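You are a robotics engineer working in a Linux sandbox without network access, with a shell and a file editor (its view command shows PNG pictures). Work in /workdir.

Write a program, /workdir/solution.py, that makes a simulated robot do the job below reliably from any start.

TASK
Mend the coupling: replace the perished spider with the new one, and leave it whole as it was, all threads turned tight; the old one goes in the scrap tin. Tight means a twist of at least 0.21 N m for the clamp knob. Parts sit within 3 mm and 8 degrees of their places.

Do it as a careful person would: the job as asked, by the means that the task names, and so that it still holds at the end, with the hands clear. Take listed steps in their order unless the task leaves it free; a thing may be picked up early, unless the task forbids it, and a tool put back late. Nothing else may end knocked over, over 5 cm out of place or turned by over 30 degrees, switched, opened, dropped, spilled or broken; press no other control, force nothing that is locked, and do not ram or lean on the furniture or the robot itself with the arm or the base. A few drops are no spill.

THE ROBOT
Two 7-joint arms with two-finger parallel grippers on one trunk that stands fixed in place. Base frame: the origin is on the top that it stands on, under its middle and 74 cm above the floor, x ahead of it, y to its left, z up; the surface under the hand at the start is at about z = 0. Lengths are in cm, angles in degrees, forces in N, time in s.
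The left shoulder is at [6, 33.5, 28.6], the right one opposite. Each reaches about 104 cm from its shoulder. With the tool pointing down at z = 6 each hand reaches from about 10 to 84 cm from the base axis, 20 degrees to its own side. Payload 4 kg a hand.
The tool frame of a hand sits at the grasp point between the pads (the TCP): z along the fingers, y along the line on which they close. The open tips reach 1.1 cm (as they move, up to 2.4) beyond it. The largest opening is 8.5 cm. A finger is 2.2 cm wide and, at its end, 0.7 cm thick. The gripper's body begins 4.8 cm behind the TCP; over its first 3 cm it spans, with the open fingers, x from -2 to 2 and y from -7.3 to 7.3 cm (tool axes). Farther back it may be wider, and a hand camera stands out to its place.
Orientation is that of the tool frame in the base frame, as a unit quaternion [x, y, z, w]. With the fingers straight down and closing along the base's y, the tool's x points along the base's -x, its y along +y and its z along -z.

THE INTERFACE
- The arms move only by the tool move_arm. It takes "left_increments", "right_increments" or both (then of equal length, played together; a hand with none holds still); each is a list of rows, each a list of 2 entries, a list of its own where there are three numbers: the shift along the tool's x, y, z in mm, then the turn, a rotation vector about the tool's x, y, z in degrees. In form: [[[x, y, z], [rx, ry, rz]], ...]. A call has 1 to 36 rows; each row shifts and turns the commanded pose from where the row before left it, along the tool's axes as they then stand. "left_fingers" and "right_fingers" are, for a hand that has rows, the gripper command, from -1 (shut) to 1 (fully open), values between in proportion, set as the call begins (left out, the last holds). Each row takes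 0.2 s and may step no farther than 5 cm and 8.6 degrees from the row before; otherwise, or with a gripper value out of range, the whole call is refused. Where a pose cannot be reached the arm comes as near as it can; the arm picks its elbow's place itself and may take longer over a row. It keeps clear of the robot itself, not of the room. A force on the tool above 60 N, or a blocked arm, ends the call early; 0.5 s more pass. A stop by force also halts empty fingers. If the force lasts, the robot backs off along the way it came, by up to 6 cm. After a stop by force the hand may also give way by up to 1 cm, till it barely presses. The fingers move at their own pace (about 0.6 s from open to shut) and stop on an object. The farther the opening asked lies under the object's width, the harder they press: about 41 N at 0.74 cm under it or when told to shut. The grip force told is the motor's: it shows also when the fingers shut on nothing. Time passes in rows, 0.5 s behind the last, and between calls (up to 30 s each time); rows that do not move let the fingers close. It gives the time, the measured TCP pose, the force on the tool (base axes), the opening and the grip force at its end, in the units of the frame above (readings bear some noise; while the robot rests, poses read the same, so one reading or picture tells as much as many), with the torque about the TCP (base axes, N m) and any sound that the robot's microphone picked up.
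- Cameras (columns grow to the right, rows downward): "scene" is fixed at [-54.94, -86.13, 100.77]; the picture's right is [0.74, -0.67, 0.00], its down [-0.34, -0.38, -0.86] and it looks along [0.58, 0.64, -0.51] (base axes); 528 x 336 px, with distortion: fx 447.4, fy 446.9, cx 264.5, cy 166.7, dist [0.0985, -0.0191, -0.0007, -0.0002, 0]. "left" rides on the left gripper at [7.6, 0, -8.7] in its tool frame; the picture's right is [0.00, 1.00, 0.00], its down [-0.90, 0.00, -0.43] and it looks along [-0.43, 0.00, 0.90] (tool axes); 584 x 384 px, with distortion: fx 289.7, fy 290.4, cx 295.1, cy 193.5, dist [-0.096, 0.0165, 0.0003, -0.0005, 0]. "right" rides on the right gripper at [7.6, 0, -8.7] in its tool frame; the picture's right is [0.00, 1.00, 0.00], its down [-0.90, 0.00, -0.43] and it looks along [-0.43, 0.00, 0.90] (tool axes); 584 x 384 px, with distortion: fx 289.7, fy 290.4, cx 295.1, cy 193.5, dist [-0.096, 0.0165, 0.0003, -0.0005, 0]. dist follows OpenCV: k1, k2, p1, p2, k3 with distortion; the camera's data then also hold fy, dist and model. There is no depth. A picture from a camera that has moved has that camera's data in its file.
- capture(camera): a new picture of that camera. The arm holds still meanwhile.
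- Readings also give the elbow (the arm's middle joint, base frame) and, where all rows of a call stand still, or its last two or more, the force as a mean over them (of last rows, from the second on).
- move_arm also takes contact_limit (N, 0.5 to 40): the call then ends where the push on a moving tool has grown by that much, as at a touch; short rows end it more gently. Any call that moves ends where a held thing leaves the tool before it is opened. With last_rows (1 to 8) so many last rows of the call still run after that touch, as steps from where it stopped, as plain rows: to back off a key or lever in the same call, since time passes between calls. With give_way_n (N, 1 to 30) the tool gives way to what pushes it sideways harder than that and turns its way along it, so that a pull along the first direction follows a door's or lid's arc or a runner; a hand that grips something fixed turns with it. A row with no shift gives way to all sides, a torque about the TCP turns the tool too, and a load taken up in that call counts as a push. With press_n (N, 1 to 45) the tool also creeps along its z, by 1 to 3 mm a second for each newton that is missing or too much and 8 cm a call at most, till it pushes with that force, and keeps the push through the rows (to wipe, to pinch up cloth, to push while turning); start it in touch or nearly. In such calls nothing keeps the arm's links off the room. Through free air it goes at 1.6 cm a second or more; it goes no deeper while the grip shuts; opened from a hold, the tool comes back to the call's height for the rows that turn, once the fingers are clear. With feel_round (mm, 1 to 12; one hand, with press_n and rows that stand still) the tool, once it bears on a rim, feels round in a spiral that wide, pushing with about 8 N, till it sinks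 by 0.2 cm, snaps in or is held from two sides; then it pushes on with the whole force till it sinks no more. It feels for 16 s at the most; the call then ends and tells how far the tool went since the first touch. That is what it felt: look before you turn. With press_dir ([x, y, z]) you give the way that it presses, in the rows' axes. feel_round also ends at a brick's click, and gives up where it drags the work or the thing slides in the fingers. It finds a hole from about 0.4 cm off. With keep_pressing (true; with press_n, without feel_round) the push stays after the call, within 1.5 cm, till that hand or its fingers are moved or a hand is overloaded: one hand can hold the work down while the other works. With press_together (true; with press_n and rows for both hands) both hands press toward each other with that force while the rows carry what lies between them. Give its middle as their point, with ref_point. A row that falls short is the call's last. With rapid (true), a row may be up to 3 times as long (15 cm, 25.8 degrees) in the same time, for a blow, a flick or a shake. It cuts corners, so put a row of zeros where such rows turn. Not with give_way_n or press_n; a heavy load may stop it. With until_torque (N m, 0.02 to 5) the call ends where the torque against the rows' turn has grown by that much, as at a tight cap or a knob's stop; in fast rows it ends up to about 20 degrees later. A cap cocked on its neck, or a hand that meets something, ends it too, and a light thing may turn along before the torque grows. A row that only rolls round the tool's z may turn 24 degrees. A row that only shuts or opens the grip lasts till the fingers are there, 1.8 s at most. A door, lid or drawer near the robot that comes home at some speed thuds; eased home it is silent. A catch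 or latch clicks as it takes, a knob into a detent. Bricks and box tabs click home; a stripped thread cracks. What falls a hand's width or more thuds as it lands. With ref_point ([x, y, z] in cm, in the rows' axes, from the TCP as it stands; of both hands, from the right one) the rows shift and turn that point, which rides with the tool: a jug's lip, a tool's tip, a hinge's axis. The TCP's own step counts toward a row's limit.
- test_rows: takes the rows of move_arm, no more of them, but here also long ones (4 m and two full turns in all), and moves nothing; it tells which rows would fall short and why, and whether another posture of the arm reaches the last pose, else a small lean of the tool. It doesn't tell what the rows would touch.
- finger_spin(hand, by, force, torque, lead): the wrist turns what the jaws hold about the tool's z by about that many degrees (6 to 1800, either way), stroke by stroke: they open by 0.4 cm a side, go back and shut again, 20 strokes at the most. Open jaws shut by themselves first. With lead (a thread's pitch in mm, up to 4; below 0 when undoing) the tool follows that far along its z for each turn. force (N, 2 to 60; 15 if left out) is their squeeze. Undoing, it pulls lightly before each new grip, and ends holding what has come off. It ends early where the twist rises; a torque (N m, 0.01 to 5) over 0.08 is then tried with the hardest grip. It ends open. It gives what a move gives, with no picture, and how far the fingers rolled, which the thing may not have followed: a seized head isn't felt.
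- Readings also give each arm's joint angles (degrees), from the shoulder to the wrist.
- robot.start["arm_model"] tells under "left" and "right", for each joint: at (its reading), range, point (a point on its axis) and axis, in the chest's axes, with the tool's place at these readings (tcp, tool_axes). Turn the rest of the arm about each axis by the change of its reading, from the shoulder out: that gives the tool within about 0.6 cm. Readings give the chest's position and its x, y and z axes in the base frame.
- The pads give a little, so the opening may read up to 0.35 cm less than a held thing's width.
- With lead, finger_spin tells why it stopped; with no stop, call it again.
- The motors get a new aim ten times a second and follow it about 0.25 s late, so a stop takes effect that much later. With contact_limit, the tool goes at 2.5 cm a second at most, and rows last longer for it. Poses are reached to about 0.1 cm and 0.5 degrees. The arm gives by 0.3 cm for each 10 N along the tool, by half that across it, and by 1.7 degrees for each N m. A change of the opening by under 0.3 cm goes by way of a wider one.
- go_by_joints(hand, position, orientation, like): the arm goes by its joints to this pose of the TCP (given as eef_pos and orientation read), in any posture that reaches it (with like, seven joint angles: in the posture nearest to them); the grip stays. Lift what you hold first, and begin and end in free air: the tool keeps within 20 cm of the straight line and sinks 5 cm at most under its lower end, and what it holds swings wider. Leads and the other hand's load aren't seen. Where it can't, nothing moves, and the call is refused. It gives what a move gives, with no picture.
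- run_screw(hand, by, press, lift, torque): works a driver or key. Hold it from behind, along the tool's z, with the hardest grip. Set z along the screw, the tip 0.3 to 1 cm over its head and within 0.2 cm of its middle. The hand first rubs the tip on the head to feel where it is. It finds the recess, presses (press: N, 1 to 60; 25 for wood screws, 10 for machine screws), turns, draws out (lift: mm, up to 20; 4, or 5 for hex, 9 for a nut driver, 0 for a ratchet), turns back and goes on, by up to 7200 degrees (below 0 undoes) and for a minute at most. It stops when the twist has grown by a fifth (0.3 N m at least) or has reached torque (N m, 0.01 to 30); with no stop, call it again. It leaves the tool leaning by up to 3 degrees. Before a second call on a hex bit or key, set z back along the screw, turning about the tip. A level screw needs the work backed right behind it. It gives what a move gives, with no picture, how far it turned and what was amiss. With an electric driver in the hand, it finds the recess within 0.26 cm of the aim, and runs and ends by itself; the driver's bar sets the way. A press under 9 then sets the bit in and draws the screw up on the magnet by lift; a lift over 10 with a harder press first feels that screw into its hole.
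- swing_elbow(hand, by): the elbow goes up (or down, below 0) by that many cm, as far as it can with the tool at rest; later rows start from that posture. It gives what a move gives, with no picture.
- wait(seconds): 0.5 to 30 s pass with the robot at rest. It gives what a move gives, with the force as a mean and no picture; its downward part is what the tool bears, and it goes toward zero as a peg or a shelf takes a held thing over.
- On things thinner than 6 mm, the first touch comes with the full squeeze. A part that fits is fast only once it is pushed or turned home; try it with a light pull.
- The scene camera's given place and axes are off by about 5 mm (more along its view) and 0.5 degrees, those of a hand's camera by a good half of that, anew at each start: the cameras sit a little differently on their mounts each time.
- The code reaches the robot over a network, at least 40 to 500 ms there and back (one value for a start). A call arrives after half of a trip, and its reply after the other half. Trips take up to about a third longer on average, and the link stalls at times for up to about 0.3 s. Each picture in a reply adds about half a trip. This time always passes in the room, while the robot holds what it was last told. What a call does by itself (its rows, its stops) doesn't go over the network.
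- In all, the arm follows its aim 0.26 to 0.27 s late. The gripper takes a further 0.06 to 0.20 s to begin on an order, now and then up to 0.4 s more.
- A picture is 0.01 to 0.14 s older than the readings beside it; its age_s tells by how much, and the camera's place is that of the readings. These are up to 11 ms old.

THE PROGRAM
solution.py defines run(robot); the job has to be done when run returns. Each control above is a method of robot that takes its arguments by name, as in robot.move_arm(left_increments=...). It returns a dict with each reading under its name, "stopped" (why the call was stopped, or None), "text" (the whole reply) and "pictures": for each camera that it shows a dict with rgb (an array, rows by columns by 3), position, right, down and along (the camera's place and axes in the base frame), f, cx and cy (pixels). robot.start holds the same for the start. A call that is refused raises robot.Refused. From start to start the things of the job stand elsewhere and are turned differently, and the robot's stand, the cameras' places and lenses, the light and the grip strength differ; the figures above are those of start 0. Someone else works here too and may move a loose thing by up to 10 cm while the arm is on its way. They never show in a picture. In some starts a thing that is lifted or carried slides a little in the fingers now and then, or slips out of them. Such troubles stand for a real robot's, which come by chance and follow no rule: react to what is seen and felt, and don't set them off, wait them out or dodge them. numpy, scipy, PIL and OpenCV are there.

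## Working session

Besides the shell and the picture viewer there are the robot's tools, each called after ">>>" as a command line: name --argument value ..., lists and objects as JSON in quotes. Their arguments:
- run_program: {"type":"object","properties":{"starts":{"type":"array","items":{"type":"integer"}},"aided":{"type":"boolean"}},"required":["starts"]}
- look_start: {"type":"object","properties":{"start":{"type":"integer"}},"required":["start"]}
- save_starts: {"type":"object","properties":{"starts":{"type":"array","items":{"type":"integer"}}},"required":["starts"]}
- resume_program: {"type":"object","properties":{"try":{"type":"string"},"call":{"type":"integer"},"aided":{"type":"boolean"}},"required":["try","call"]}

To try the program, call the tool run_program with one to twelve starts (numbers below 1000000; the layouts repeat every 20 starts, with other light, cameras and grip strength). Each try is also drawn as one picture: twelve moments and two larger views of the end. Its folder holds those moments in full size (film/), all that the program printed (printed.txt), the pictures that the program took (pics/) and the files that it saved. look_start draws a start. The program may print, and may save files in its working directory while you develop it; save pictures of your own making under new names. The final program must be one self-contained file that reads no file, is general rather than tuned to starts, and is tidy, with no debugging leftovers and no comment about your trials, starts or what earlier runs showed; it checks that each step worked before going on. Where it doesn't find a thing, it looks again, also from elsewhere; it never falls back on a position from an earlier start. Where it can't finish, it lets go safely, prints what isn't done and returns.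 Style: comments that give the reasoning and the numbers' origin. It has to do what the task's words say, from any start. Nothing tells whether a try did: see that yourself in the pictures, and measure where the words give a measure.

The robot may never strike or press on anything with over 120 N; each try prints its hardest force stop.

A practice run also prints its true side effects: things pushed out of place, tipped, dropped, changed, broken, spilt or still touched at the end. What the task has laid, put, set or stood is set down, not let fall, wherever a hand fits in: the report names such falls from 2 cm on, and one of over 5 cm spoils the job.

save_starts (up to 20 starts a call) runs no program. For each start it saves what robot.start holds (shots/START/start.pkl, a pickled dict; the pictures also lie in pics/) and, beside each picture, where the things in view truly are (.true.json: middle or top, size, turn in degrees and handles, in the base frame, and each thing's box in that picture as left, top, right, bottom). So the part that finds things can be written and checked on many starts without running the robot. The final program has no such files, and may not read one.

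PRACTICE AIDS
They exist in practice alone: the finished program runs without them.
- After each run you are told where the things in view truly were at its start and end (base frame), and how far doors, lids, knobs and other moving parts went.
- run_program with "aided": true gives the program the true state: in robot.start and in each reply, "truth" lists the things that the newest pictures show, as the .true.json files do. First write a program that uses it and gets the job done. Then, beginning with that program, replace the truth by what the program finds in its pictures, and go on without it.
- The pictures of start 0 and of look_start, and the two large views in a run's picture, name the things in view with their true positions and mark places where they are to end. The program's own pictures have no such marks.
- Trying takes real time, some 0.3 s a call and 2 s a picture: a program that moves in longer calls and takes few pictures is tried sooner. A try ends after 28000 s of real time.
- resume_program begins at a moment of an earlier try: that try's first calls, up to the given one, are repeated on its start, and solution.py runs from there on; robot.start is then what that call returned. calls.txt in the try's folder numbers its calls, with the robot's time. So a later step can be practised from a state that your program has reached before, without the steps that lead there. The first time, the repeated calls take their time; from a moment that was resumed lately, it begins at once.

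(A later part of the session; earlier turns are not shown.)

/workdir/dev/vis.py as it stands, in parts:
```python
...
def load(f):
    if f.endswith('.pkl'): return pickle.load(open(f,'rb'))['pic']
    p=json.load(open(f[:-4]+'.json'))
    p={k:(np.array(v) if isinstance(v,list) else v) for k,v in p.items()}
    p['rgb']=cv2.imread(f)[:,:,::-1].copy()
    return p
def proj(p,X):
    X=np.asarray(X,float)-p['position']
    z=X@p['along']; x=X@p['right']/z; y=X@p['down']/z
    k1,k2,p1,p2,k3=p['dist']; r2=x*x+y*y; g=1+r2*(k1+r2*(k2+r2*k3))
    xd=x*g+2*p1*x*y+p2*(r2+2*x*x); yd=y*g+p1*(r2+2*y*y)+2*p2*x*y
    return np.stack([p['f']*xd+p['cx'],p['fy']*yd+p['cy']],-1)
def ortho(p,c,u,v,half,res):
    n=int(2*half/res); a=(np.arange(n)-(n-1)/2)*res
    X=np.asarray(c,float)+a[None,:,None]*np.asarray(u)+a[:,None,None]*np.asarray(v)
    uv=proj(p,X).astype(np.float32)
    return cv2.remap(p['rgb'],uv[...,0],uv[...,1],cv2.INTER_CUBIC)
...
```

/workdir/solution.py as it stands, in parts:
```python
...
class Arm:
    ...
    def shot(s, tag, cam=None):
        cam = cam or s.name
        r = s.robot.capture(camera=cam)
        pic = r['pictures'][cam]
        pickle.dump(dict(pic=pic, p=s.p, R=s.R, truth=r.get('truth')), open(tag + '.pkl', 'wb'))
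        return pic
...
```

View /workdir/tmp/a.png

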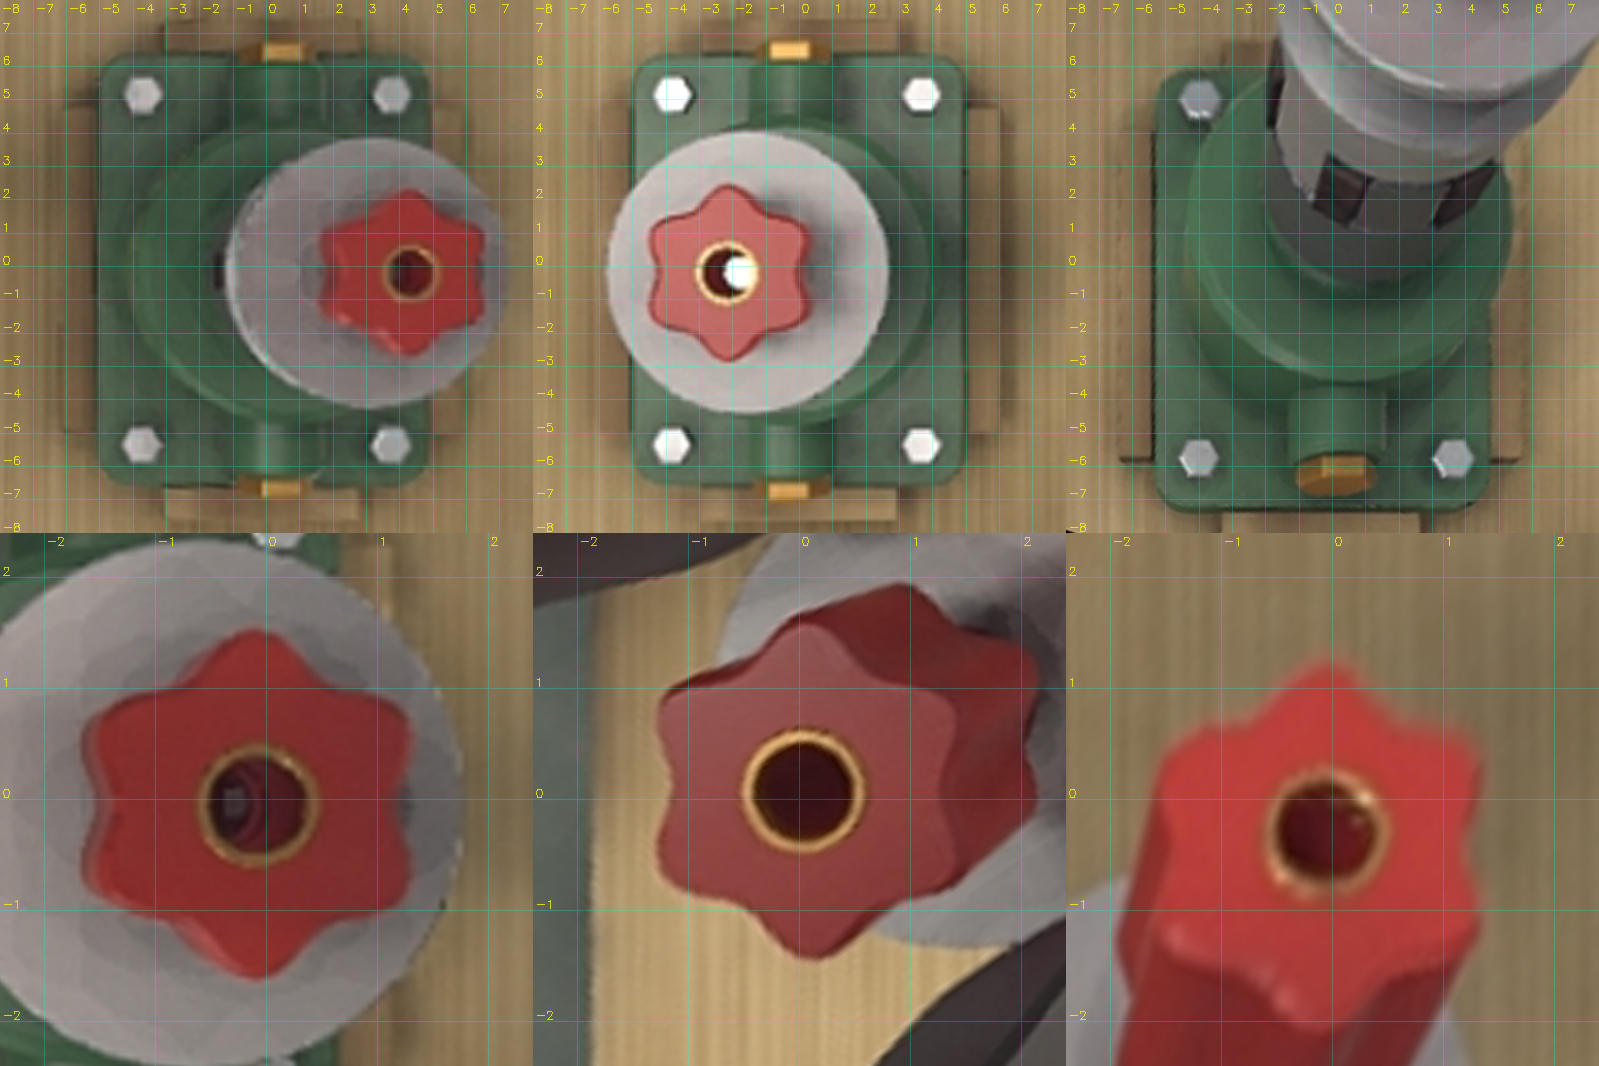

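```bash
cd /workdir && cat > dev/ba0.py <<'EOF'
import sys; sys.path.insert(0,'dev')
from vis import *
from scipy.optimize import least_squares
from scipy.spatial.transform import Rotation as Rot
def bolt(p,c):
    half,res=1.6,0.04
    im=ortho(p,c,[1,0,0],[0,1,0],half,res).astype(np.float32)+1
    g=(im[...,1]-(im[...,0]+im[...,2])/2)/im.sum(2)*3
    b=im[...,2]/np.median(im[...,2])
    m=((g<0.06)&(b>1.25)&(im[...,0]<1.25*im[...,2])).astype(np.uint8)
    n,l,st,ce=cv2.connectedComponentsWithStats(m)
    best=None
    for i in range(1,n):
        a=st[i,4]*res*res
        if 0.55<a<1.4 and max(st[i,2:4])*res<1.5:
            best=ce[i]
    if best is None: return None
    N=im.shape[0]
    return proj(p,np.array(c)+np.r_[(best-(N-1)/2)*res,0])
def ring(p,c):
    half,res=1.5,0.02
    im=ortho(p,c,[1,0,0],[0,1,0],half,res).astype(np.float32)+1
    y=im[...,1]-im[...,2]
    best=None
    for r in np.arange(0.44,0.6,0.02):
        a=np.arange(-40,41)*res; d=np.hypot(*np.meshgrid(a,a))
        k=np.exp(-((d-r)/0.04)**2); k/=k.sum(); k2=np.exp(-((d-r-0.15)/0.04)**2)+np.exp(-((d-r+0.15)/0.04)**2); k-=k2/k2.sum()
        s=cv2.filter2D(y,-1,k.astype(np.float32))
        _,v,_,loc=cv2.minMaxLoc(s)
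        if best is None or v>best[0]: best=(v,np.array(loc),r)
    N=im.shape[0]
    if best[0]<8: return None
    return proj(p,np.array(c)+np.r_[(best[1]-(N-1)/2)*res,0])
P0=np.array([[29.5+a*3.75,29+b*5.25,2.6] for a in(-1,1) for b in (-1,1)]+[[29.5,29,15.8]])
def run(files):
    obs=[]
    for f,k in files:
        d=pickle.load(open('runs/%s.pkl'%f,'rb')); p=d['pic']
        M=np.stack([p['right'],p['down'],p['along']],1)
        print(f,'cam in tool',(d['R'].T@(p['position']-d['p'])).round(2), (d['R'].T@p['along']).round(4))
        for j in range(5 if k else 4):
            uv=bolt(p,P0[j]) if j<4 else ring(p,P0[j])
            if uv is not None: obs.append((p,j,uv,f))
    def res(x,freef):
        out=[]
        for p,j,uv,f in obs:
            M=np.stack([p['right'],p['down'],p['along']],1)
            q=dict(p); q['position']=p['position']+M@x[:3]
            M2=M@Rot.from_rotvec(x[3:6]).as_matrix(); q['right'],q['down'],q['along']=M2.T
            if freef: q['f']=p['f']*(1+x[6]); q['fy']=p['fy']*(1+x[6])
            X=P0[j]+np.r_[x[7:9],x[9] if j<4 else x[10]]
            out+=list(proj(q,X)-uv)
        return np.r_[out,x[:3]/1.0*0.3,x[6]]
    for ff in (0,1):
        s=least_squares(res,np.zeros(11),args=(ff,),loss='soft_l1',f_scale=0.5)
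        print(len(obs),'t',s.x[:3].round(3),'rot',np.degrees(s.x[3:6]).round(2),'f',s.x[6].round(4),'pump',s.x[7:].round(3),'rms',np.sqrt(np.mean(s.fun**2)).round(2), 'med',np.median(abs(s.fun)).round(2))
run([('002_start0/a%d'%i,1) for i in range(4)]+[('003_start0/a0',1),('003_start0/a1',1)]+[('004_start0/'+k,0) for k in 'k0 k1 h0 h1 h4 p0 p1 p2'.split()])
run([('002_start0/b0',1),('002_start0/b1',1),('002_start0/b2',0),('002_start0/c1',0),('004_start0/b1',0),('004_start0/b2',0)])
EOF
python3 dev/ba0.py
```

```text
002_start0/a0 cam in tool [ 7.54  0.03 -8.67] [-4.284e-01 -4.000e-04  9.036e-01]
002_start0/a1 cam in tool [ 7.6  -0.01 -8.59] [-0.4303  0.001   0.9027]
002_start0/a2 cam in tool [ 7.62  0.02 -8.61] [-4.296e-01 -1.000e-04  9.030e-01]
002_start0/a3 cam in tool [ 7.55  0.01 -8.63] [-0.428   0.0013  0.9037]
003_start0/a0 cam in tool [ 7.65  0.03 -8.63] [-0.4317 -0.0012  0.9021]
003_start0/a1 cam in tool [ 7.68  0.   -8.6 ] [-0.4325 -0.0012  0.9016]
004_start0/k0 cam in tool [ 7.67 -0.01 -8.62] [-0.4314 -0.      0.9022]
004_start0/k1 cam in tool [ 7.68  0.07 -8.52] [-0.4322 -0.0015  0.9018]
004_start0/h0 cam in tool [ 7.7  -0.01 -8.62] [-4.327e-01  4.000e-04  9.016e-01]
004_start0/h1 cam in tool [ 7.67 -0.01 -8.61] [-4.320e-01 -3.000e-04  9.019e-01]
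004_start0/h4 cam in tool [ 7.64 -0.   -8.65] [-4.305e-01 -6.000e-04  9.026e-01]
004_start0/p0 cam in tool [ 7.67 -0.05 -8.6 ] [-0.4322  0.0016  0.9018]
004_start0/p1 cam in tool [ 7.67  0.01 -8.63] [-4.314e-01  1.000e-04  9.022e-01]
004_start0/p2 cam in tool [ 7.7   0.05 -8.63] [-0.4327 -0.0029  0.9015]
50 t [-0.007  0.07  -0.029] rot [ 0.05  0.22 -0.08] f -0.0 pump [-0.013  0.002  0.089 -0.005] rms 1.31 med 0.17
50 t [-0.007 -0.016  0.359] rot [-0.17  0.23 -0.08] f -0.0179 pump [-0.006  0.003  0.119 -0.106] rms 1.29 med 0.12
002_start0/b0 cam in tool [ 7.68 -0.03 -8.62] [-4.305e-01  5.000e-04  9.026e-01]
002_start0/b1 cam in tool [ 7.67 -0.03 -8.67] [-4.316e-01 -5.000e-04  9.021e-01]
002_start0/b2 cam in tool [ 7.71 -0.01 -8.62] [-0.4321  0.001   0.9018]
002_start0/c1 cam in tool [ 7.64  0.01 -8.63] [-0.4296  0.0024  0.903 ]
004_start0/b1 cam in tool [ 7.71 -0.08 -8.61] [-4.311e-01 -7.000e-04  9.023e-01]
004_start0/b2 cam in tool [ 7.63 -0.01 -8.62] [-0.4348  0.0021  0.9005]
16 t [-0.122  0.449  0.834] rot [ 0.18 -0.23 -0.29] f -0.0 pump [0.222 0.007 0.189 0.04 ] rms 0.73 med 0.23
16 t [-0.376  0.308 -0.216] rot [ 0.98 -0.14 -0.29] f 0.046 pump [ 0.306 -0.434 -0.139 -0.107] rms 0.61 med 0.19
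```

```bash
cd /workdir && cat > dev/lib1.py <<'EOF'
import math, time, pickle
import numpy as np, cv2
from scipy.spatial.transform import Rotation as Rot
np.set_printoptions(precision=3, suppress=True, linewidth=200)
def down(yaw=0.0, pitch=0.0):
    R = np.diag([-1.0, 1.0, -1.0])
    return Rot.from_euler('z', yaw, degrees=True).as_matrix() @ Rot.from_euler('y', -pitch, degrees=True).as_matrix() @ R
STILL = [[0, 0, 0], [0, 0, 0]]
class Arm:
    def __init__(s, robot, name):
        s.robot, s.name = robot, name
        s.take(robot.start); s.sync()
    def sync(s): s.cp, s.cR = s.p.copy(), s.R.copy()
    def take(s, r):
        s.r = r
        n = s.name
        s.p = np.array(r[n + '_eef_pos'], float)
        s.R = Rot.from_quat(r[n + '_orientation']).as_matrix()
        s.f = np.array(r[n + '_contact_force']); s.t = np.array(r[n + '_ft_torque'])
        s.w = r[n + '_gripper_width']; s.q = r[n + '_joint angles']; s.gf = r[n + '_grip_force']
        return r
    def rows(s, p, R, step=4.0, turn=8.0, nmin=1, ease=True):
        d = np.asarray(p, float) - s.cp
        rv = Rot.from_matrix(s.cR.T @ R).as_rotvec()
        n = max(nmin, int(math.ceil(np.linalg.norm(d) / step)), int(math.ceil(np.degrees(np.linalg.norm(rv)) / turn)))
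        w = np.r_[0.5, np.ones(n - 1), 0.5, 0.2] if ease and n > 1 else np.ones(n)
        w = w / w.sum()
        out = []; Ri = s.cR
        for k in w:
            out.append([(Ri.T @ d * k * 10).tolist(), np.degrees(rv * k).tolist()])
            Ri = Ri @ Rot.from_rotvec(rv * k).as_matrix()
        return out
    def go(s, p, R=None, fingers=None, step=4.0, turn=8.0, nmin=1, ease=True, rest=0, **kw):
        R = s.cR if R is None else R
        rows = s.rows(p, R, step, turn, nmin, ease) + [STILL] * rest
        for i in range(0, len(rows), 36):
            s.move(rows[i:i + 36], fingers, **kw)
            if s.r['stopped']: break
        s.log('go')
        return s.r
    def move(s, rows, fingers=None, **kw):
        a = {s.name + '_increments': rows}
        if fingers is not None: a[s.name + '_fingers'] = fingers
        s.take(s.robot.move_arm(**a, **kw))
        p0 = s.cp.copy()
        for t, rv in rows:
            s.cp = s.cp + s.cR @ np.array(t) / 10
            s.cR = s.cR @ Rot.from_rotvec(np.radians(rv)).as_matrix()
        if s.r['stopped']:
            d = s.cp - p0
            if np.linalg.norm(d) > 1e-6 and all(np.allclose(rv, 0, atol=1e-6) for t, rv in rows):
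                d /= np.linalg.norm(d); s.cp = p0 + d * ((s.p - p0) @ d)
            else: s.sync()
        return s.r
    def grip(s, v, n=1):
        s.move([STILL] * n, v); s.log('grip', v)
    def log(s, *a):
        print('[%.1f]' % s.r['clock'], s.name[0], *a, '| p', s.p, 'e', (s.p - s.cp).round(2), np.degrees(Rot.from_matrix(s.R @ s.cR.T).as_rotvec()).round(2), 'f', s.f, 't', s.t, 'w', s.w, s.gf, 'q', np.round(s.q).astype(int), (s.r['stopped'] or '')[:110])
    def shot(s, tag, cam=None):
        cam = cam or s.name
        r = s.take(s.robot.capture(camera=cam))
        pic = r['pictures'][cam]
        pickle.dump(dict(pic=pic, p=s.p, R=s.R, w=s.w, truth=r.get('truth')), open(tag + '.pkl', 'wb'))
        return pic
def truth(r, name):
    for t in r['truth']:
        if t['name'] == name: return t
def extra(r):
    return [l for l in r['text'].split('\n') if not l.startswith(('left_', 'right_', 'chest', 'clock'))]
def tr(r, *names):
    print('   TRUE', '; '.join('%s %s %s %s' % (t['name'], t.get('centre'), t['yaw'], t.get('tilt')) for t in r.get('truth', []) if t['name'] in names))
ALL = ('clamp knob', 'pulley hub', 'perished spider', 'new spider')
def turn_to(A, p, yaw0, yaw1, pitch=0):
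    n = int(abs(yaw1 - yaw0) // 170) + 1
    p0 = A.cp.copy()
    for i in range(1, n + 1):
        A.go(p0 + (np.array(p) - p0) * i / n, down(yaw0 + (yaw1 - yaw0) * i / n, pitch))
EOF
cat > dev/e4.py <<'EOF'
def run(robot):
    k = np.array(truth(robot.start, 'clamp knob')['centre'])
    sp = np.array(truth(robot.start, 'new spider')['centre'])
    side = 1 if k[1] > 0 else -1
    A = Arm(robot, 'left' if side > 0 else 'right'); B = Arm(robot, 'right' if side > 0 else 'left')
    B.go([35, -side * 30, 38], down(0))
    turn_to(A, [35, side * 30, 38], 0, -180)
    A.shot('s0')
    top = np.array([k[0], k[1], 15.8])
    i = 0
    for off, yaw, pitch in [((-4, 0, 12), -180, 0), ((0, 0, 3.5), -180, 0), ((0, 0, 3.5), -270, 0), ((5, -6, 5), -270, -20), ((-3, 0, 5), -180, -20), ((-3, 7, 6), -90, 0), ((0, 0, 3.5), -90, 0)]:
        R = down(yaw, pitch)
        o = np.array(off, float)
        p = top + down(yaw) @ np.array([o[0], o[1], 0]) + [0, 0, o[2]]
        A.go(p, R)
        A.shot('c%da' % i); A.log('cap')
        A.take(robot.wait(seconds=0.5)); A.log('wait')
        A.shot('c%d' % i); A.log('cap')
        i += 1
    A.go(A.cp + [0, 0, 8]); A.shot('s1')
EOF
cat dev/lib1.py dev/e4.py > solution.py
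```

```text
(no output)
```

>>> run_program --starts '[6,8,13,19]' --aided true

```text
start 6: the program crashed; ended at 12 s after 4 calls; force stops 0; side effects: none; picture: runs/005_start6/film.png
truly, at the start (base frame, cm): new spider middle [21.9, 13.7, 2.1], turned -88.0 degrees; pulley hub middle [29.5, 29.0, 11.3], turned -90.0 degrees; clamp knob middle [29.5, 29.0, 14.6], turned -90.0 degrees; perished spider middle [29.5, 29.0, 9.9], turned -90.0 degrees; cpl scrap top [38.0, 9.0, 1.8], turned -90.0 degrees; scrap tin middle [38.0, 9.0, 2.8], turned -90.0 degrees; lid middle [62.5, -8.0, 17.3], turned -90.0 degrees; coupling leaflet middle [57.1, 23.8, 13.3], turned -88.0 degrees; oil pump middle [29.5, 29.0, 7.8], turned -90.0 degrees; spray can middle [62.5, -8.0, 8.9], turned -90.0 degrees; coupling board middle [29.5, 29.0, 1.3], turned -90.0 degrees; ear defenders middle [56.5, -24.0, 4.1], turned -110.0 degrees
truly, at the end (base frame, cm): new spider middle [21.9, 13.7, 2.1], turned -88.0 degrees; pulley hub middle [29.5, 29.0, 11.3], turned -90.0 degrees; clamp knob middle [29.5, 29.0, 14.6], turned -90.0 degrees; perished spider middle [29.5, 29.0, 9.9], turned -90.0 degrees; cpl scrap top [38.0, 9.0, 1.8], turned -90.0 degrees; oil pump middle [29.5, 29.0, 7.8], turned -90.0 degrees; coupling leaflet middle [57.1, 23.8, 13.3], turned -88.0 degrees; coupling board middle [29.5, 29.0, 1.3], turned -90.0 degrees; ear defenders middle [56.5, -24.0, 4.1], turned -110.0 degrees; scrap tin middle [38.0, 9.0, 2.8], turned -90.0 degrees
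[3.2] r go | p [ 34.95 -30.13  38.02] e [-0.05 -0.13  0.02] [0.11 0.   0.  ] f [-0.2  0.2 -1.1] t [ 0.05 -0.01  0.03] w 8.53 0.0 q [ 22  -4  15  96   1  87 173] 
[7.0] l go | p [35.08 35.68 40.08] e [-0.02 -0.02 -0.  ] [-0.    0.16  0.08] f [ 0.5 -0.1  0.4] t [-0.02  0.07 -0.01] w 8.52 0.0 q [ -8  -3  -2  92   0  91 -84] 
[10.8] l go | p [35.06 29.98 38.02] e [ 0.06 -0.02  0.02] [ 0.23 -0.   -0.11] f [-0.4 -0.1 -0.3] t [-0.02  0.03  0.02] w 8.52 0.0 q [ 0 -3 -5 96  0 87 -6] 
Traceback (most recent call last):
  File "solution.py", line 85, in run
    A.shot('s0')
    ~~~~~~^^^^^^
  File "solution.py", line 61, in shot
    r = s.take(s.robot.capture(camera=cam))
  File "solution.py", line 17, in take
    s.p = np.array(r[n + '_eef_pos'], float)
                   ~^^^^^^^^^^^^^^^^
KeyError: 'left_eef_pos'

start 8: the program crashed; ended at 10 s after 4 calls; force stops 0; side effects: none; picture: runs/005_start8/film.png
truly, at the start (base frame, cm): new spider middle [28.5, -38.2, 2.1], turned 76.0 degrees; pulley hub middle [34.5, -26.0, 11.3], turned -90.0 degrees; clamp knob middle [34.5, -26.0, 14.6], turned -90.0 degrees; perished spider middle [34.5, -26.0, 9.9], turned -90.0 degrees; cpl scrap top [38.5, -51.1, 1.8], turned 19.0 degrees; scrap tin middle [38.5, -51.1, 2.8], turned 19.0 degrees; oil pump middle [34.5, -26.0, 7.8], turned -90.0 degrees; coupling leaflet middle [61.9, -29.5, 13.3], turned -91.0 degrees; lid middle [67.5, -63.0, 17.3], turned -90.0 degrees; coupling board middle [34.5, -26.0, 1.3], turned -90.0 degrees
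truly, at the end (base frame, cm): new spider middle [28.5, -38.2, 2.1], turned 76.0 degrees; pulley hub middle [34.5, -26.0, 11.3], turned -90.0 degrees; clamp knob middle [34.5, -26.0, 14.6], turned -90.0 degrees; perished spider middle [34.5, -26.0, 9.9], turned -90.0 degrees; cpl scrap top [38.5, -51.1, 1.8], turned 19.0 degrees; flask cup middle [66.5, 32.0, 23.2], turned -90.0 degrees; scrap tin middle [38.5, -51.1, 2.8], turned 19.0 degrees; oil pump middle [34.5, -26.0, 7.8], turned -90.0 degrees; coupling board middle [34.5, -26.0, 1.3], turned -90.0 degrees; vacuum flask middle [66.5, 32.0, 12.7], turned -90.0 degrees; coupling leaflet middle [61.9, -29.5, 13.3], turned -91.0 degrees; lid middle [67.5, -63.0, 17.3], turned -90.0 degrees
[3.0] l go | p [34.81 30.01 37.97] e [-0.19  0.01 -0.03] [-0.11 -0.    0.  ] f [0.2 0.5 0.4] t [ 0.02  0.01 -0.03] w 8.51 0.1 q [ 27  -4  20  97   1  87 173] 
[8.9] r go | p [ 34.55 -42.2   38.54] e [ 0.   -0.9  -0.07] [-0.24 -0.24  7.54] f [-0.4 -0.9 -0.1] t [-0.02 -0.02 -0.04] w 8.52 0.1 q [  38   50  134   96  -39  117 -175] 
[9.7] r go | p [ 34.39 -42.28  38.46] e [ -0.61 -12.28   0.46] [-0.26 -0.   96.97] f [ 0.5  0.7 -0.1] t [ 0.02 -0.02 -0.02] w 8.52 0.1 q [  38   50  134   96  -39  117 -176] 
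Traceback (most recent call last):
  File "solution.py", line 85, in run
    A.shot('s0')
    ~~~~~~^^^^^^
  File "solution.py", line 61, in shot
    r = s.take(s.robot.capture(camera=cam))
  File "solution.py", line 17, in take
    s.p = np.array(r[n + '_eef_pos'], float)
                   ~^^^^^^^^^^^^^^^^
KeyError: 'right_eef_pos'

start 13: the program crashed; ended at 8 s after 4 calls; force stops 0; side effects: none; picture: runs/005_start13/film.png
truly, at the start (base frame, cm): new spider middle [18.9, 25.0, 2.1], turned 99.0 degrees; pulley hub middle [29.5, 29.0, 11.3], turned -90.0 degrees; clamp knob middle [29.5, 29.0, 14.6], turned -90.0 degrees; perished spider middle [29.5, 29.0, 9.9], turned -90.0 degrees; cpl scrap top [38.0, 9.0, 1.8], turned -90.0 degrees; lid middle [62.5, -8.0, 17.3], turned -90.0 degrees; scrap tin middle [38.0, 9.0, 2.8], turned -90.0 degrees; spray can middle [62.5, -8.0, 8.9], turned -90.0 degrees; oil pump middle [29.5, 29.0, 7.8], turned -90.0 degrees; ear defenders middle [56.5, -24.0, 4.1], turned -110.0 degrees; coupling board middle [29.5, 29.0, 1.3], turned -90.0 degrees; coupling leaflet middle [57.2, 29.2, 13.3], turned -91.0 degrees
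truly, at the end (base frame, cm): new spider middle [18.9, 25.0, 2.1], turned 99.0 degrees; pulley hub middle [29.5, 29.0, 11.3], turned -90.0 degrees; clamp knob middle [29.5, 29.0, 14.6], turned -90.0 degrees; perished spider middle [29.5, 29.0, 9.9], turned -90.0 degrees; cpl scrap top [38.0, 9.0, 1.8], turned -90.0 degrees; oil pump middle [29.5, 29.0, 7.8], turned -90.0 degrees; coupling board middle [29.5, 29.0, 1.3], turned -90.0 degrees; ear defenders middle [56.5, -24.0, 4.1], turned -110.0 degrees; coupling leaflet middle [57.2, 29.2, 13.3], turned -91.0 degrees; lid middle [62.5, -8.0, 17.3], turned -90.0 degrees; scrap tin middle [38.0, 9.0, 2.8], turned -90.0 degrees
[2.8] r go | p [ 34.99 -30.06  38.02] e [-0.01 -0.06  0.02] [ 0.11 -0.   -0.  ] f [-0.1  0.3 -0.2] t [-0.01  0.   -0.02] w 8.51 0.0 q [ 21  -4  15  96   1  87 173] 
[6.0] l go | p [32.8  31.98 39.75] e [-0.51  0.29  0.25] [-0.41 -0.24 21.35] f [-0.4 -1.1  0.6] t [-0.03 -0.01  0.03] w 8.51 0.0 q [125 -50  45  97  38 117 175] 
[7.2] l go | p [32.78 31.98 39.65] e [-2.22  1.98  1.65] [ -0.54   0.13 111.35] f [-0.6  0.1 -0.2] t [-0.01  0.03 -0.01] w 8.51 0.1 q [125 -50  45  97  38 117 175] 
Traceback (most recent call last):
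  File "solution.py", line 85, in run
    A.shot('s0')
    ~~~~~~^^^^^^
  File "solution.py", line 61, in shot
    r = s.take(s.robot.capture(camera=cam))
  File "solution.py", line 17, in take
    s.p = np.array(r[n + '_eef_pos'], float)
                   ~^^^^^^^^^^^^^^^^
KeyError: 'left_eef_pos'

start 19: the program crashed; ended at 10 s after 4 calls; force stops 0; side effects: none; picture: runs/005_start19/film.png
truly, at the start (base frame, cm): new spider middle [24.6, 1.5, 2.1], turned 62.0 degrees; pulley hub middle [29.5, 29.0, 11.3], turned -90.0 degrees; clamp knob middle [29.5, 29.0, 14.6], turned -90.0 degrees; perished spider middle [29.5, 29.0, 9.9], turned -90.0 degrees; cpl scrap top [38.0, 9.0, 1.8], turned -90.0 degrees; scrap tin middle [38.0, 9.0, 2.8], turned -90.0 degrees; lid middle [62.5, -8.0, 17.3], turned -90.0 degrees; oil pump middle [29.5, 29.0, 7.8], turned -90.0 degrees; spray can middle [62.5, -8.0, 8.9], turned -90.0 degrees; coupling leaflet middle [56.7, 31.9, 13.3], turned -90.0 degrees; coupling board middle [29.5, 29.0, 1.3], turned -90.0 degrees
truly, at the end (base frame, cm): new spider middle [24.6, 1.5, 2.1], turned 62.0 degrees; pulley hub middle [29.5, 29.0, 11.3], turned -90.0 degrees; clamp knob middle [29.5, 29.0, 14.6], turned -90.0 degrees; perished spider middle [29.5, 29.0, 9.9], turned -90.0 degrees; cpl scrap top [38.0, 9.0, 1.8], turned -90.0 degrees; oil pump middle [29.5, 29.0, 7.8], turned -90.0 degrees; coupling leaflet middle [56.7, 31.9, 13.3], turned -90.0 degrees; coupling board middle [29.5, 29.0, 1.3], turned -90.0 degrees; ear defenders middle [56.5, -24.0, 4.1], turned -110.0 degrees; scrap tin middle [38.0, 9.0, 2.8], turned -90.0 degrees
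[3.0] r go | p [ 34.97 -30.04  38.  ] e [-0.03 -0.04  0.  ] [ 0.11  0.   -0.11] f [-0.2 -0.7 -0.2] t [-0.01  0.02  0.  ] w 8.52 0.1 q [ 22  -4  16  96   1  87 173] 
[6.4] l go | p [38.43 39.96 39.9 ] e [-0.05 -0.02  0.06] [ 0.08  0.08 -0.16] f [-0.2  0.2  0.6] t [ 0.03 -0.05 -0.03] w 8.5 0.1 q [  9   2  22  88  -1  90 -76] 
[9.8] l go | p [34.99 29.96 38.  ] e [-0.01 -0.04  0.  ] [ 0.23 -0.   -0.11] f [ 0.  -0.8 -0.9] t [-0.02 -0.01  0.02] w 8.5 0.1 q [18 -3 11 96  1 87 -7] 
Traceback (most recent call last):
  File "solution.py", line 85, in run
    A.shot('s0')
    ~~~~~~^^^^^^
  File "solution.py", line 61, in shot
    r = s.take(s.robot.capture(camera=cam))
  File "solution.py", line 17, in take
    s.p = np.array(r[n + '_eef_pos'], float)
                   ~^^^^^^^^^^^^^^^^
KeyError: 'left_eef_pos'
```

```bash
cd /workdir; for d in $(ls -d runs/* | tail -4); do echo $d; stat -c '%y %n' $d/solution.py $d/s0.pkl $d/s1.pkl | cut -c12-19,36-; done; cut -c1-200 runs/*start8/printed.txt
```

```text
runs/005_start13
18:15:10 runs/005_start13/solution.py
runs/005_start19
18:15:10 runs/005_start19/solution.py
runs/005_start6
18:15:10 runs/005_start6/solution.py
runs/005_start8
18:15:10 runs/005_start8/solution.py
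[3.0] l go | p [34.81 30.01 37.97] e [-0.19  0.01 -0.03] [-0.11 -0.    0.  ] f [0.2 0.5 0.4] t [ 0.02  0.01 -0.03] w 8.51 0.1 q [ 27  -4  20  97   1  87 173] 
[8.9] r go | p [ 34.55 -42.2   38.54] e [ 0.   -0.9  -0.07] [-0.24 -0.24  7.54] f [-0.4 -0.9 -0.1] t [-0.02 -0.02 -0.04] w 8.52 0.1 q [  38   50  134   96  -39  117 -175] 
[9.7] r go | p [ 34.39 -42.28  38.46] e [ -0.61 -12.28   0.46] [-0.26 -0.   96.97] f [ 0.5  0.7 -0.1] t [ 0.02 -0.02 -0.02] w 8.52 0.1 q [  38   50  134   96  -39  117 -176] 
Traceback (most recent call last):
  File "solution.py", line 85, in run
    A.shot('s0')
    ~~~~~~^^^^^^
  File "solution.py", line 61, in shot
    r = s.take(s.robot.capture(camera=cam))
  File "solution.py", line 17, in take
    s.p = np.array(r[n + '_eef_pos'], float)
                   ~^^^^^^^^^^^^^^^^
KeyError: 'right_eef_pos'stat: cannot statx 'runs/005_start13/s0.pkl': No such file or directory
stat: cannot statx 'runs/005_start13/s1.pkl': No such file or directory
stat: cannot statx 'runs/005_start19/s0.pkl': No such file or directory
stat: cannot statx 'runs/005_start19/s1.pkl': No such file or directory
stat: cannot statx 'runs/005_start6/s0.pkl': No such file or directory
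stat: cannot statx 'runs/005_start6/s1.pkl': No such file or directory
stat: cannot statx 'runs/005_start8/s0.pkl': No such file or directory
stat: cannot statx 'runs/005_start8/s1.pkl': No such file or directory
```

```bash
cd /workdir && python3 - <<'EOF'
s=open('dev/lib1.py').read()
s=s.replace("r = s.take(s.robot.capture(camera=cam))","r = s.robot.capture(camera=cam)")
s=s[:s.index('def turn_to')]+'''
def wrap(a, period=360.0): return (a + period / 2) % period - period / 2
def turn_to(A, p, yaw1, pitch=0):
    sh = np.array(A.robot.start['arm_model'][A.name]['point'][1])
    az = lambda x: math.degrees(math.atan2(x[1] - sh[1], x[0] - sh[0]))
    y = A.cR[:, 1]; yaw0 = math.degrees(math.atan2(y[1], y[0])) - 90
    est = az(A.cp) - 180 + A.q[6] * (-1 if A.name == 'left' else 1)
    yaw0 = est + wrap(yaw0 - est)
    yaw1 = az(p) - 180 + wrap(yaw1 - az(p) + 180)
    n = int(abs(yaw1 - yaw0) // 170) + 1
    p0 = A.cp.copy()
    for i in range(1, n + 1):
        A.go(p0 + (np.array(p) - p0) * i / n, down(yaw0 + (yaw1 - yaw0) * i / n, pitch))
'''
open('dev/lib1.py','w').write(s)
s=open('dev/e4.py').read()
s=s.replace("turn_to(A, [35, side * 30, 38], 0, -180)","turn_to(A, [35, side * 30, 38], -180)").replace("B.go([35, -side * 30, 38], down(0))","turn_to(B, [35, -side * 30, 38], -180)")
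s=s.replace("A.shot('c%da' % i); A.log('cap')","A.shot('c%da' % i)").replace("A.shot('c%d' % i); A.log('cap')","A.shot('c%d' % i)")
open('dev/e4.py','w').write(s)
EOF
cat dev/lib1.py dev/e4.py > solution.py; python3 -c "
import pickle
for s in range(20):
    d=pickle.load(open(f'shots/{s}/start.pkl','rb'))
    print(s,d['left_joint angles'],d['right_joint angles'], d['arm_model']['left']['axis'][6], d['arm_model']['right']['axis'][6])
"
```

```text
0 [0.0, 10.4, 24.2, 88.4, -4.3, 82.2, -155.5] [40.2, 31.8, -2.5, 50.9, 1.3, 97.3, 137.8] [0.0001, 0.0001, -1.0] [-0.0001, -0.0001, 1.0]
1 [-2.8, 8.2, 26.1, 76.4, -3.6, 96.3, -151.7] [50.6, 21.2, 5.3, 72.6, -1.9, 86.2, 134.4] [0.0001, -0.0001, -1.0] [0.0, -0.0001, 1.0]
2 [-14.8, -0.3, 0.0, 82.7, 0.0, 97.6, -165.2] [43.1, 18.8, -1.9, 82.4, 0.6, 78.8, 135.0] [0.0, -0.0001, -1.0] [-0.0001, -0.0001, 1.0]
3 [4.5, 9.6, 28.4, 84.1, -4.5, 87.5, -156.3] [47.8, 22.7, -1.1, 69.0, 0.4, 88.2, 131.2] [0.0, 0.0, -1.0] [-0.0004, -0.0012, 1.0]
4 [-33.7, 23.4, 12.6, 71.3, -5.0, 85.8, -134.3] [38.7, 31.4, -5.0, 54.1, 2.6, 94.6, 137.2] [0.0, 0.0, -1.0] [-0.0006, -0.0007, 1.0]
5 [-8.0, 16.8, 35.3, 77.6, -9.6, 88.6, -137.6] [47.1, 22.0, -0.3, 77.7, 0.1, 80.4, 132.6] [0.0001, 0.0001, -1.0] [0.0, -0.0001, 1.0]
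6 [-15.5, -1.3, 0.8, 86.9, 0.0, 94.5, -163.7] [52.4, 26.6, 1.6, 70.4, -0.7, 83.0, 129.1] [0.0, -0.0001, -1.0] [-0.0003, -0.0003, 1.0]
7 [-0.8, 11.8, 33.5, 81.9, -6.5, 88.2, -146.0] [49.6, 22.1, 2.6, 70.6, -1.0, 87.3, 132.8] [0.0005, 0.0002, -1.0] [-0.0001, 0.0, 1.0]
8 [49.3, 35.8, 12.8, 43.4, -7.6, 101.4, 139.7] [-20.4, 3.5, 16.1, 87.3, -1.2, 89.3, -143.5] [0.0001, 0.0001, -1.0] [-0.0022, -0.0023, 1.0]
9 [-51.2, -3.9, -24.8, 85.4, -1.7, 98.1, -153.8] [51.2, 25.2, 1.7, 72.7, -0.7, 82.1, 130.4] [0.0004, -0.0004, -1.0] [-0.0002, -0.0002, 1.0]
10 [-60.7, -5.6, -29.7, 90.6, -2.8, 94.3, -149.1] [51.3, 23.9, 3.5, 74.7, -1.4, 81.4, 132.1] [-0.0002, 0.0, -1.0] [-0.0002, -0.0003, 1.0]
11 [-59.7, -5.5, -29.0, 89.5, -2.7, 95.3, -149.4] [47.8, 22.3, 0.3, 77.0, -0.2, 80.6, 132.5] [0.0, 0.0, -1.0] [0.0, -0.0013, 1.0]
12 [33.7, 5.1, 55.0, 96.8, -4.2, 80.4, -158.1] [45.8, 20.7, -0.5, 79.6, 0.1, 79.7, 133.7] [0.0001, -0.0004, -1.0] [0.0005, -0.0014, 1.0]
13 [70.3, -17.9, 49.9, 96.1, 13.7, 95.5, 159.5] [47.4, 20.8, 1.6, 79.4, -0.6, 79.8, 134.2] [0.0003, 0.0001, -1.0] [-0.0001, -0.0001, 1.0]
14 [45.9, 22.1, -1.5, 53.5, 0.6, 104.3, 132.8] [3.3, 17.2, 42.7, 75.1, -11.6, 92.0, -142.4] [0.0, 0.0, -1.0] [-0.0002, 0.0001, 1.0]
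15 [100.0, -33.1, 71.7, 97.7, 31.3, 93.2, 150.5] [52.8, 25.3, 4.1, 59.0, -1.8, 95.8, 130.8] [0.0011, -0.0001, -1.0] [0.0003, 0.0001, 1.0]
16 [-28.2, -2.8, -7.1, 85.5, -0.4, 97.3, -158.9] [51.4, 28.0, -1.7, 51.9, 0.8, 100.1, 127.2] [0.0, 0.0, -1.0] [-0.0001, 0.0002, 1.0]
17 [-1.7, 9.9, 23.3, 86.3, -3.9, 84.6, -155.0] [51.9, 26.0, 1.6, 71.4, -0.7, 82.6, 129.7] [0.0002, 0.0, -1.0] [-0.0004, -0.0004, 1.0]
18 [-3.1, 10.5, 20.1, 84.1, -3.6, 86.0, -156.8] [51.0, 26.4, -0.4, 70.8, 0.2, 82.8, 128.6] [0.0001, -0.0001, -1.0] [-0.0001, -0.0001, 1.0]
19 [2.5, 12.5, 37.5, 74.3, -7.6, 95.7, -146.4] [53.3, 27.1, 2.2, 63.5, -1.0, 89.5, 128.6] [0.0002, 0.0002, -1.0] [0.0, 0.0, 1.0]
```

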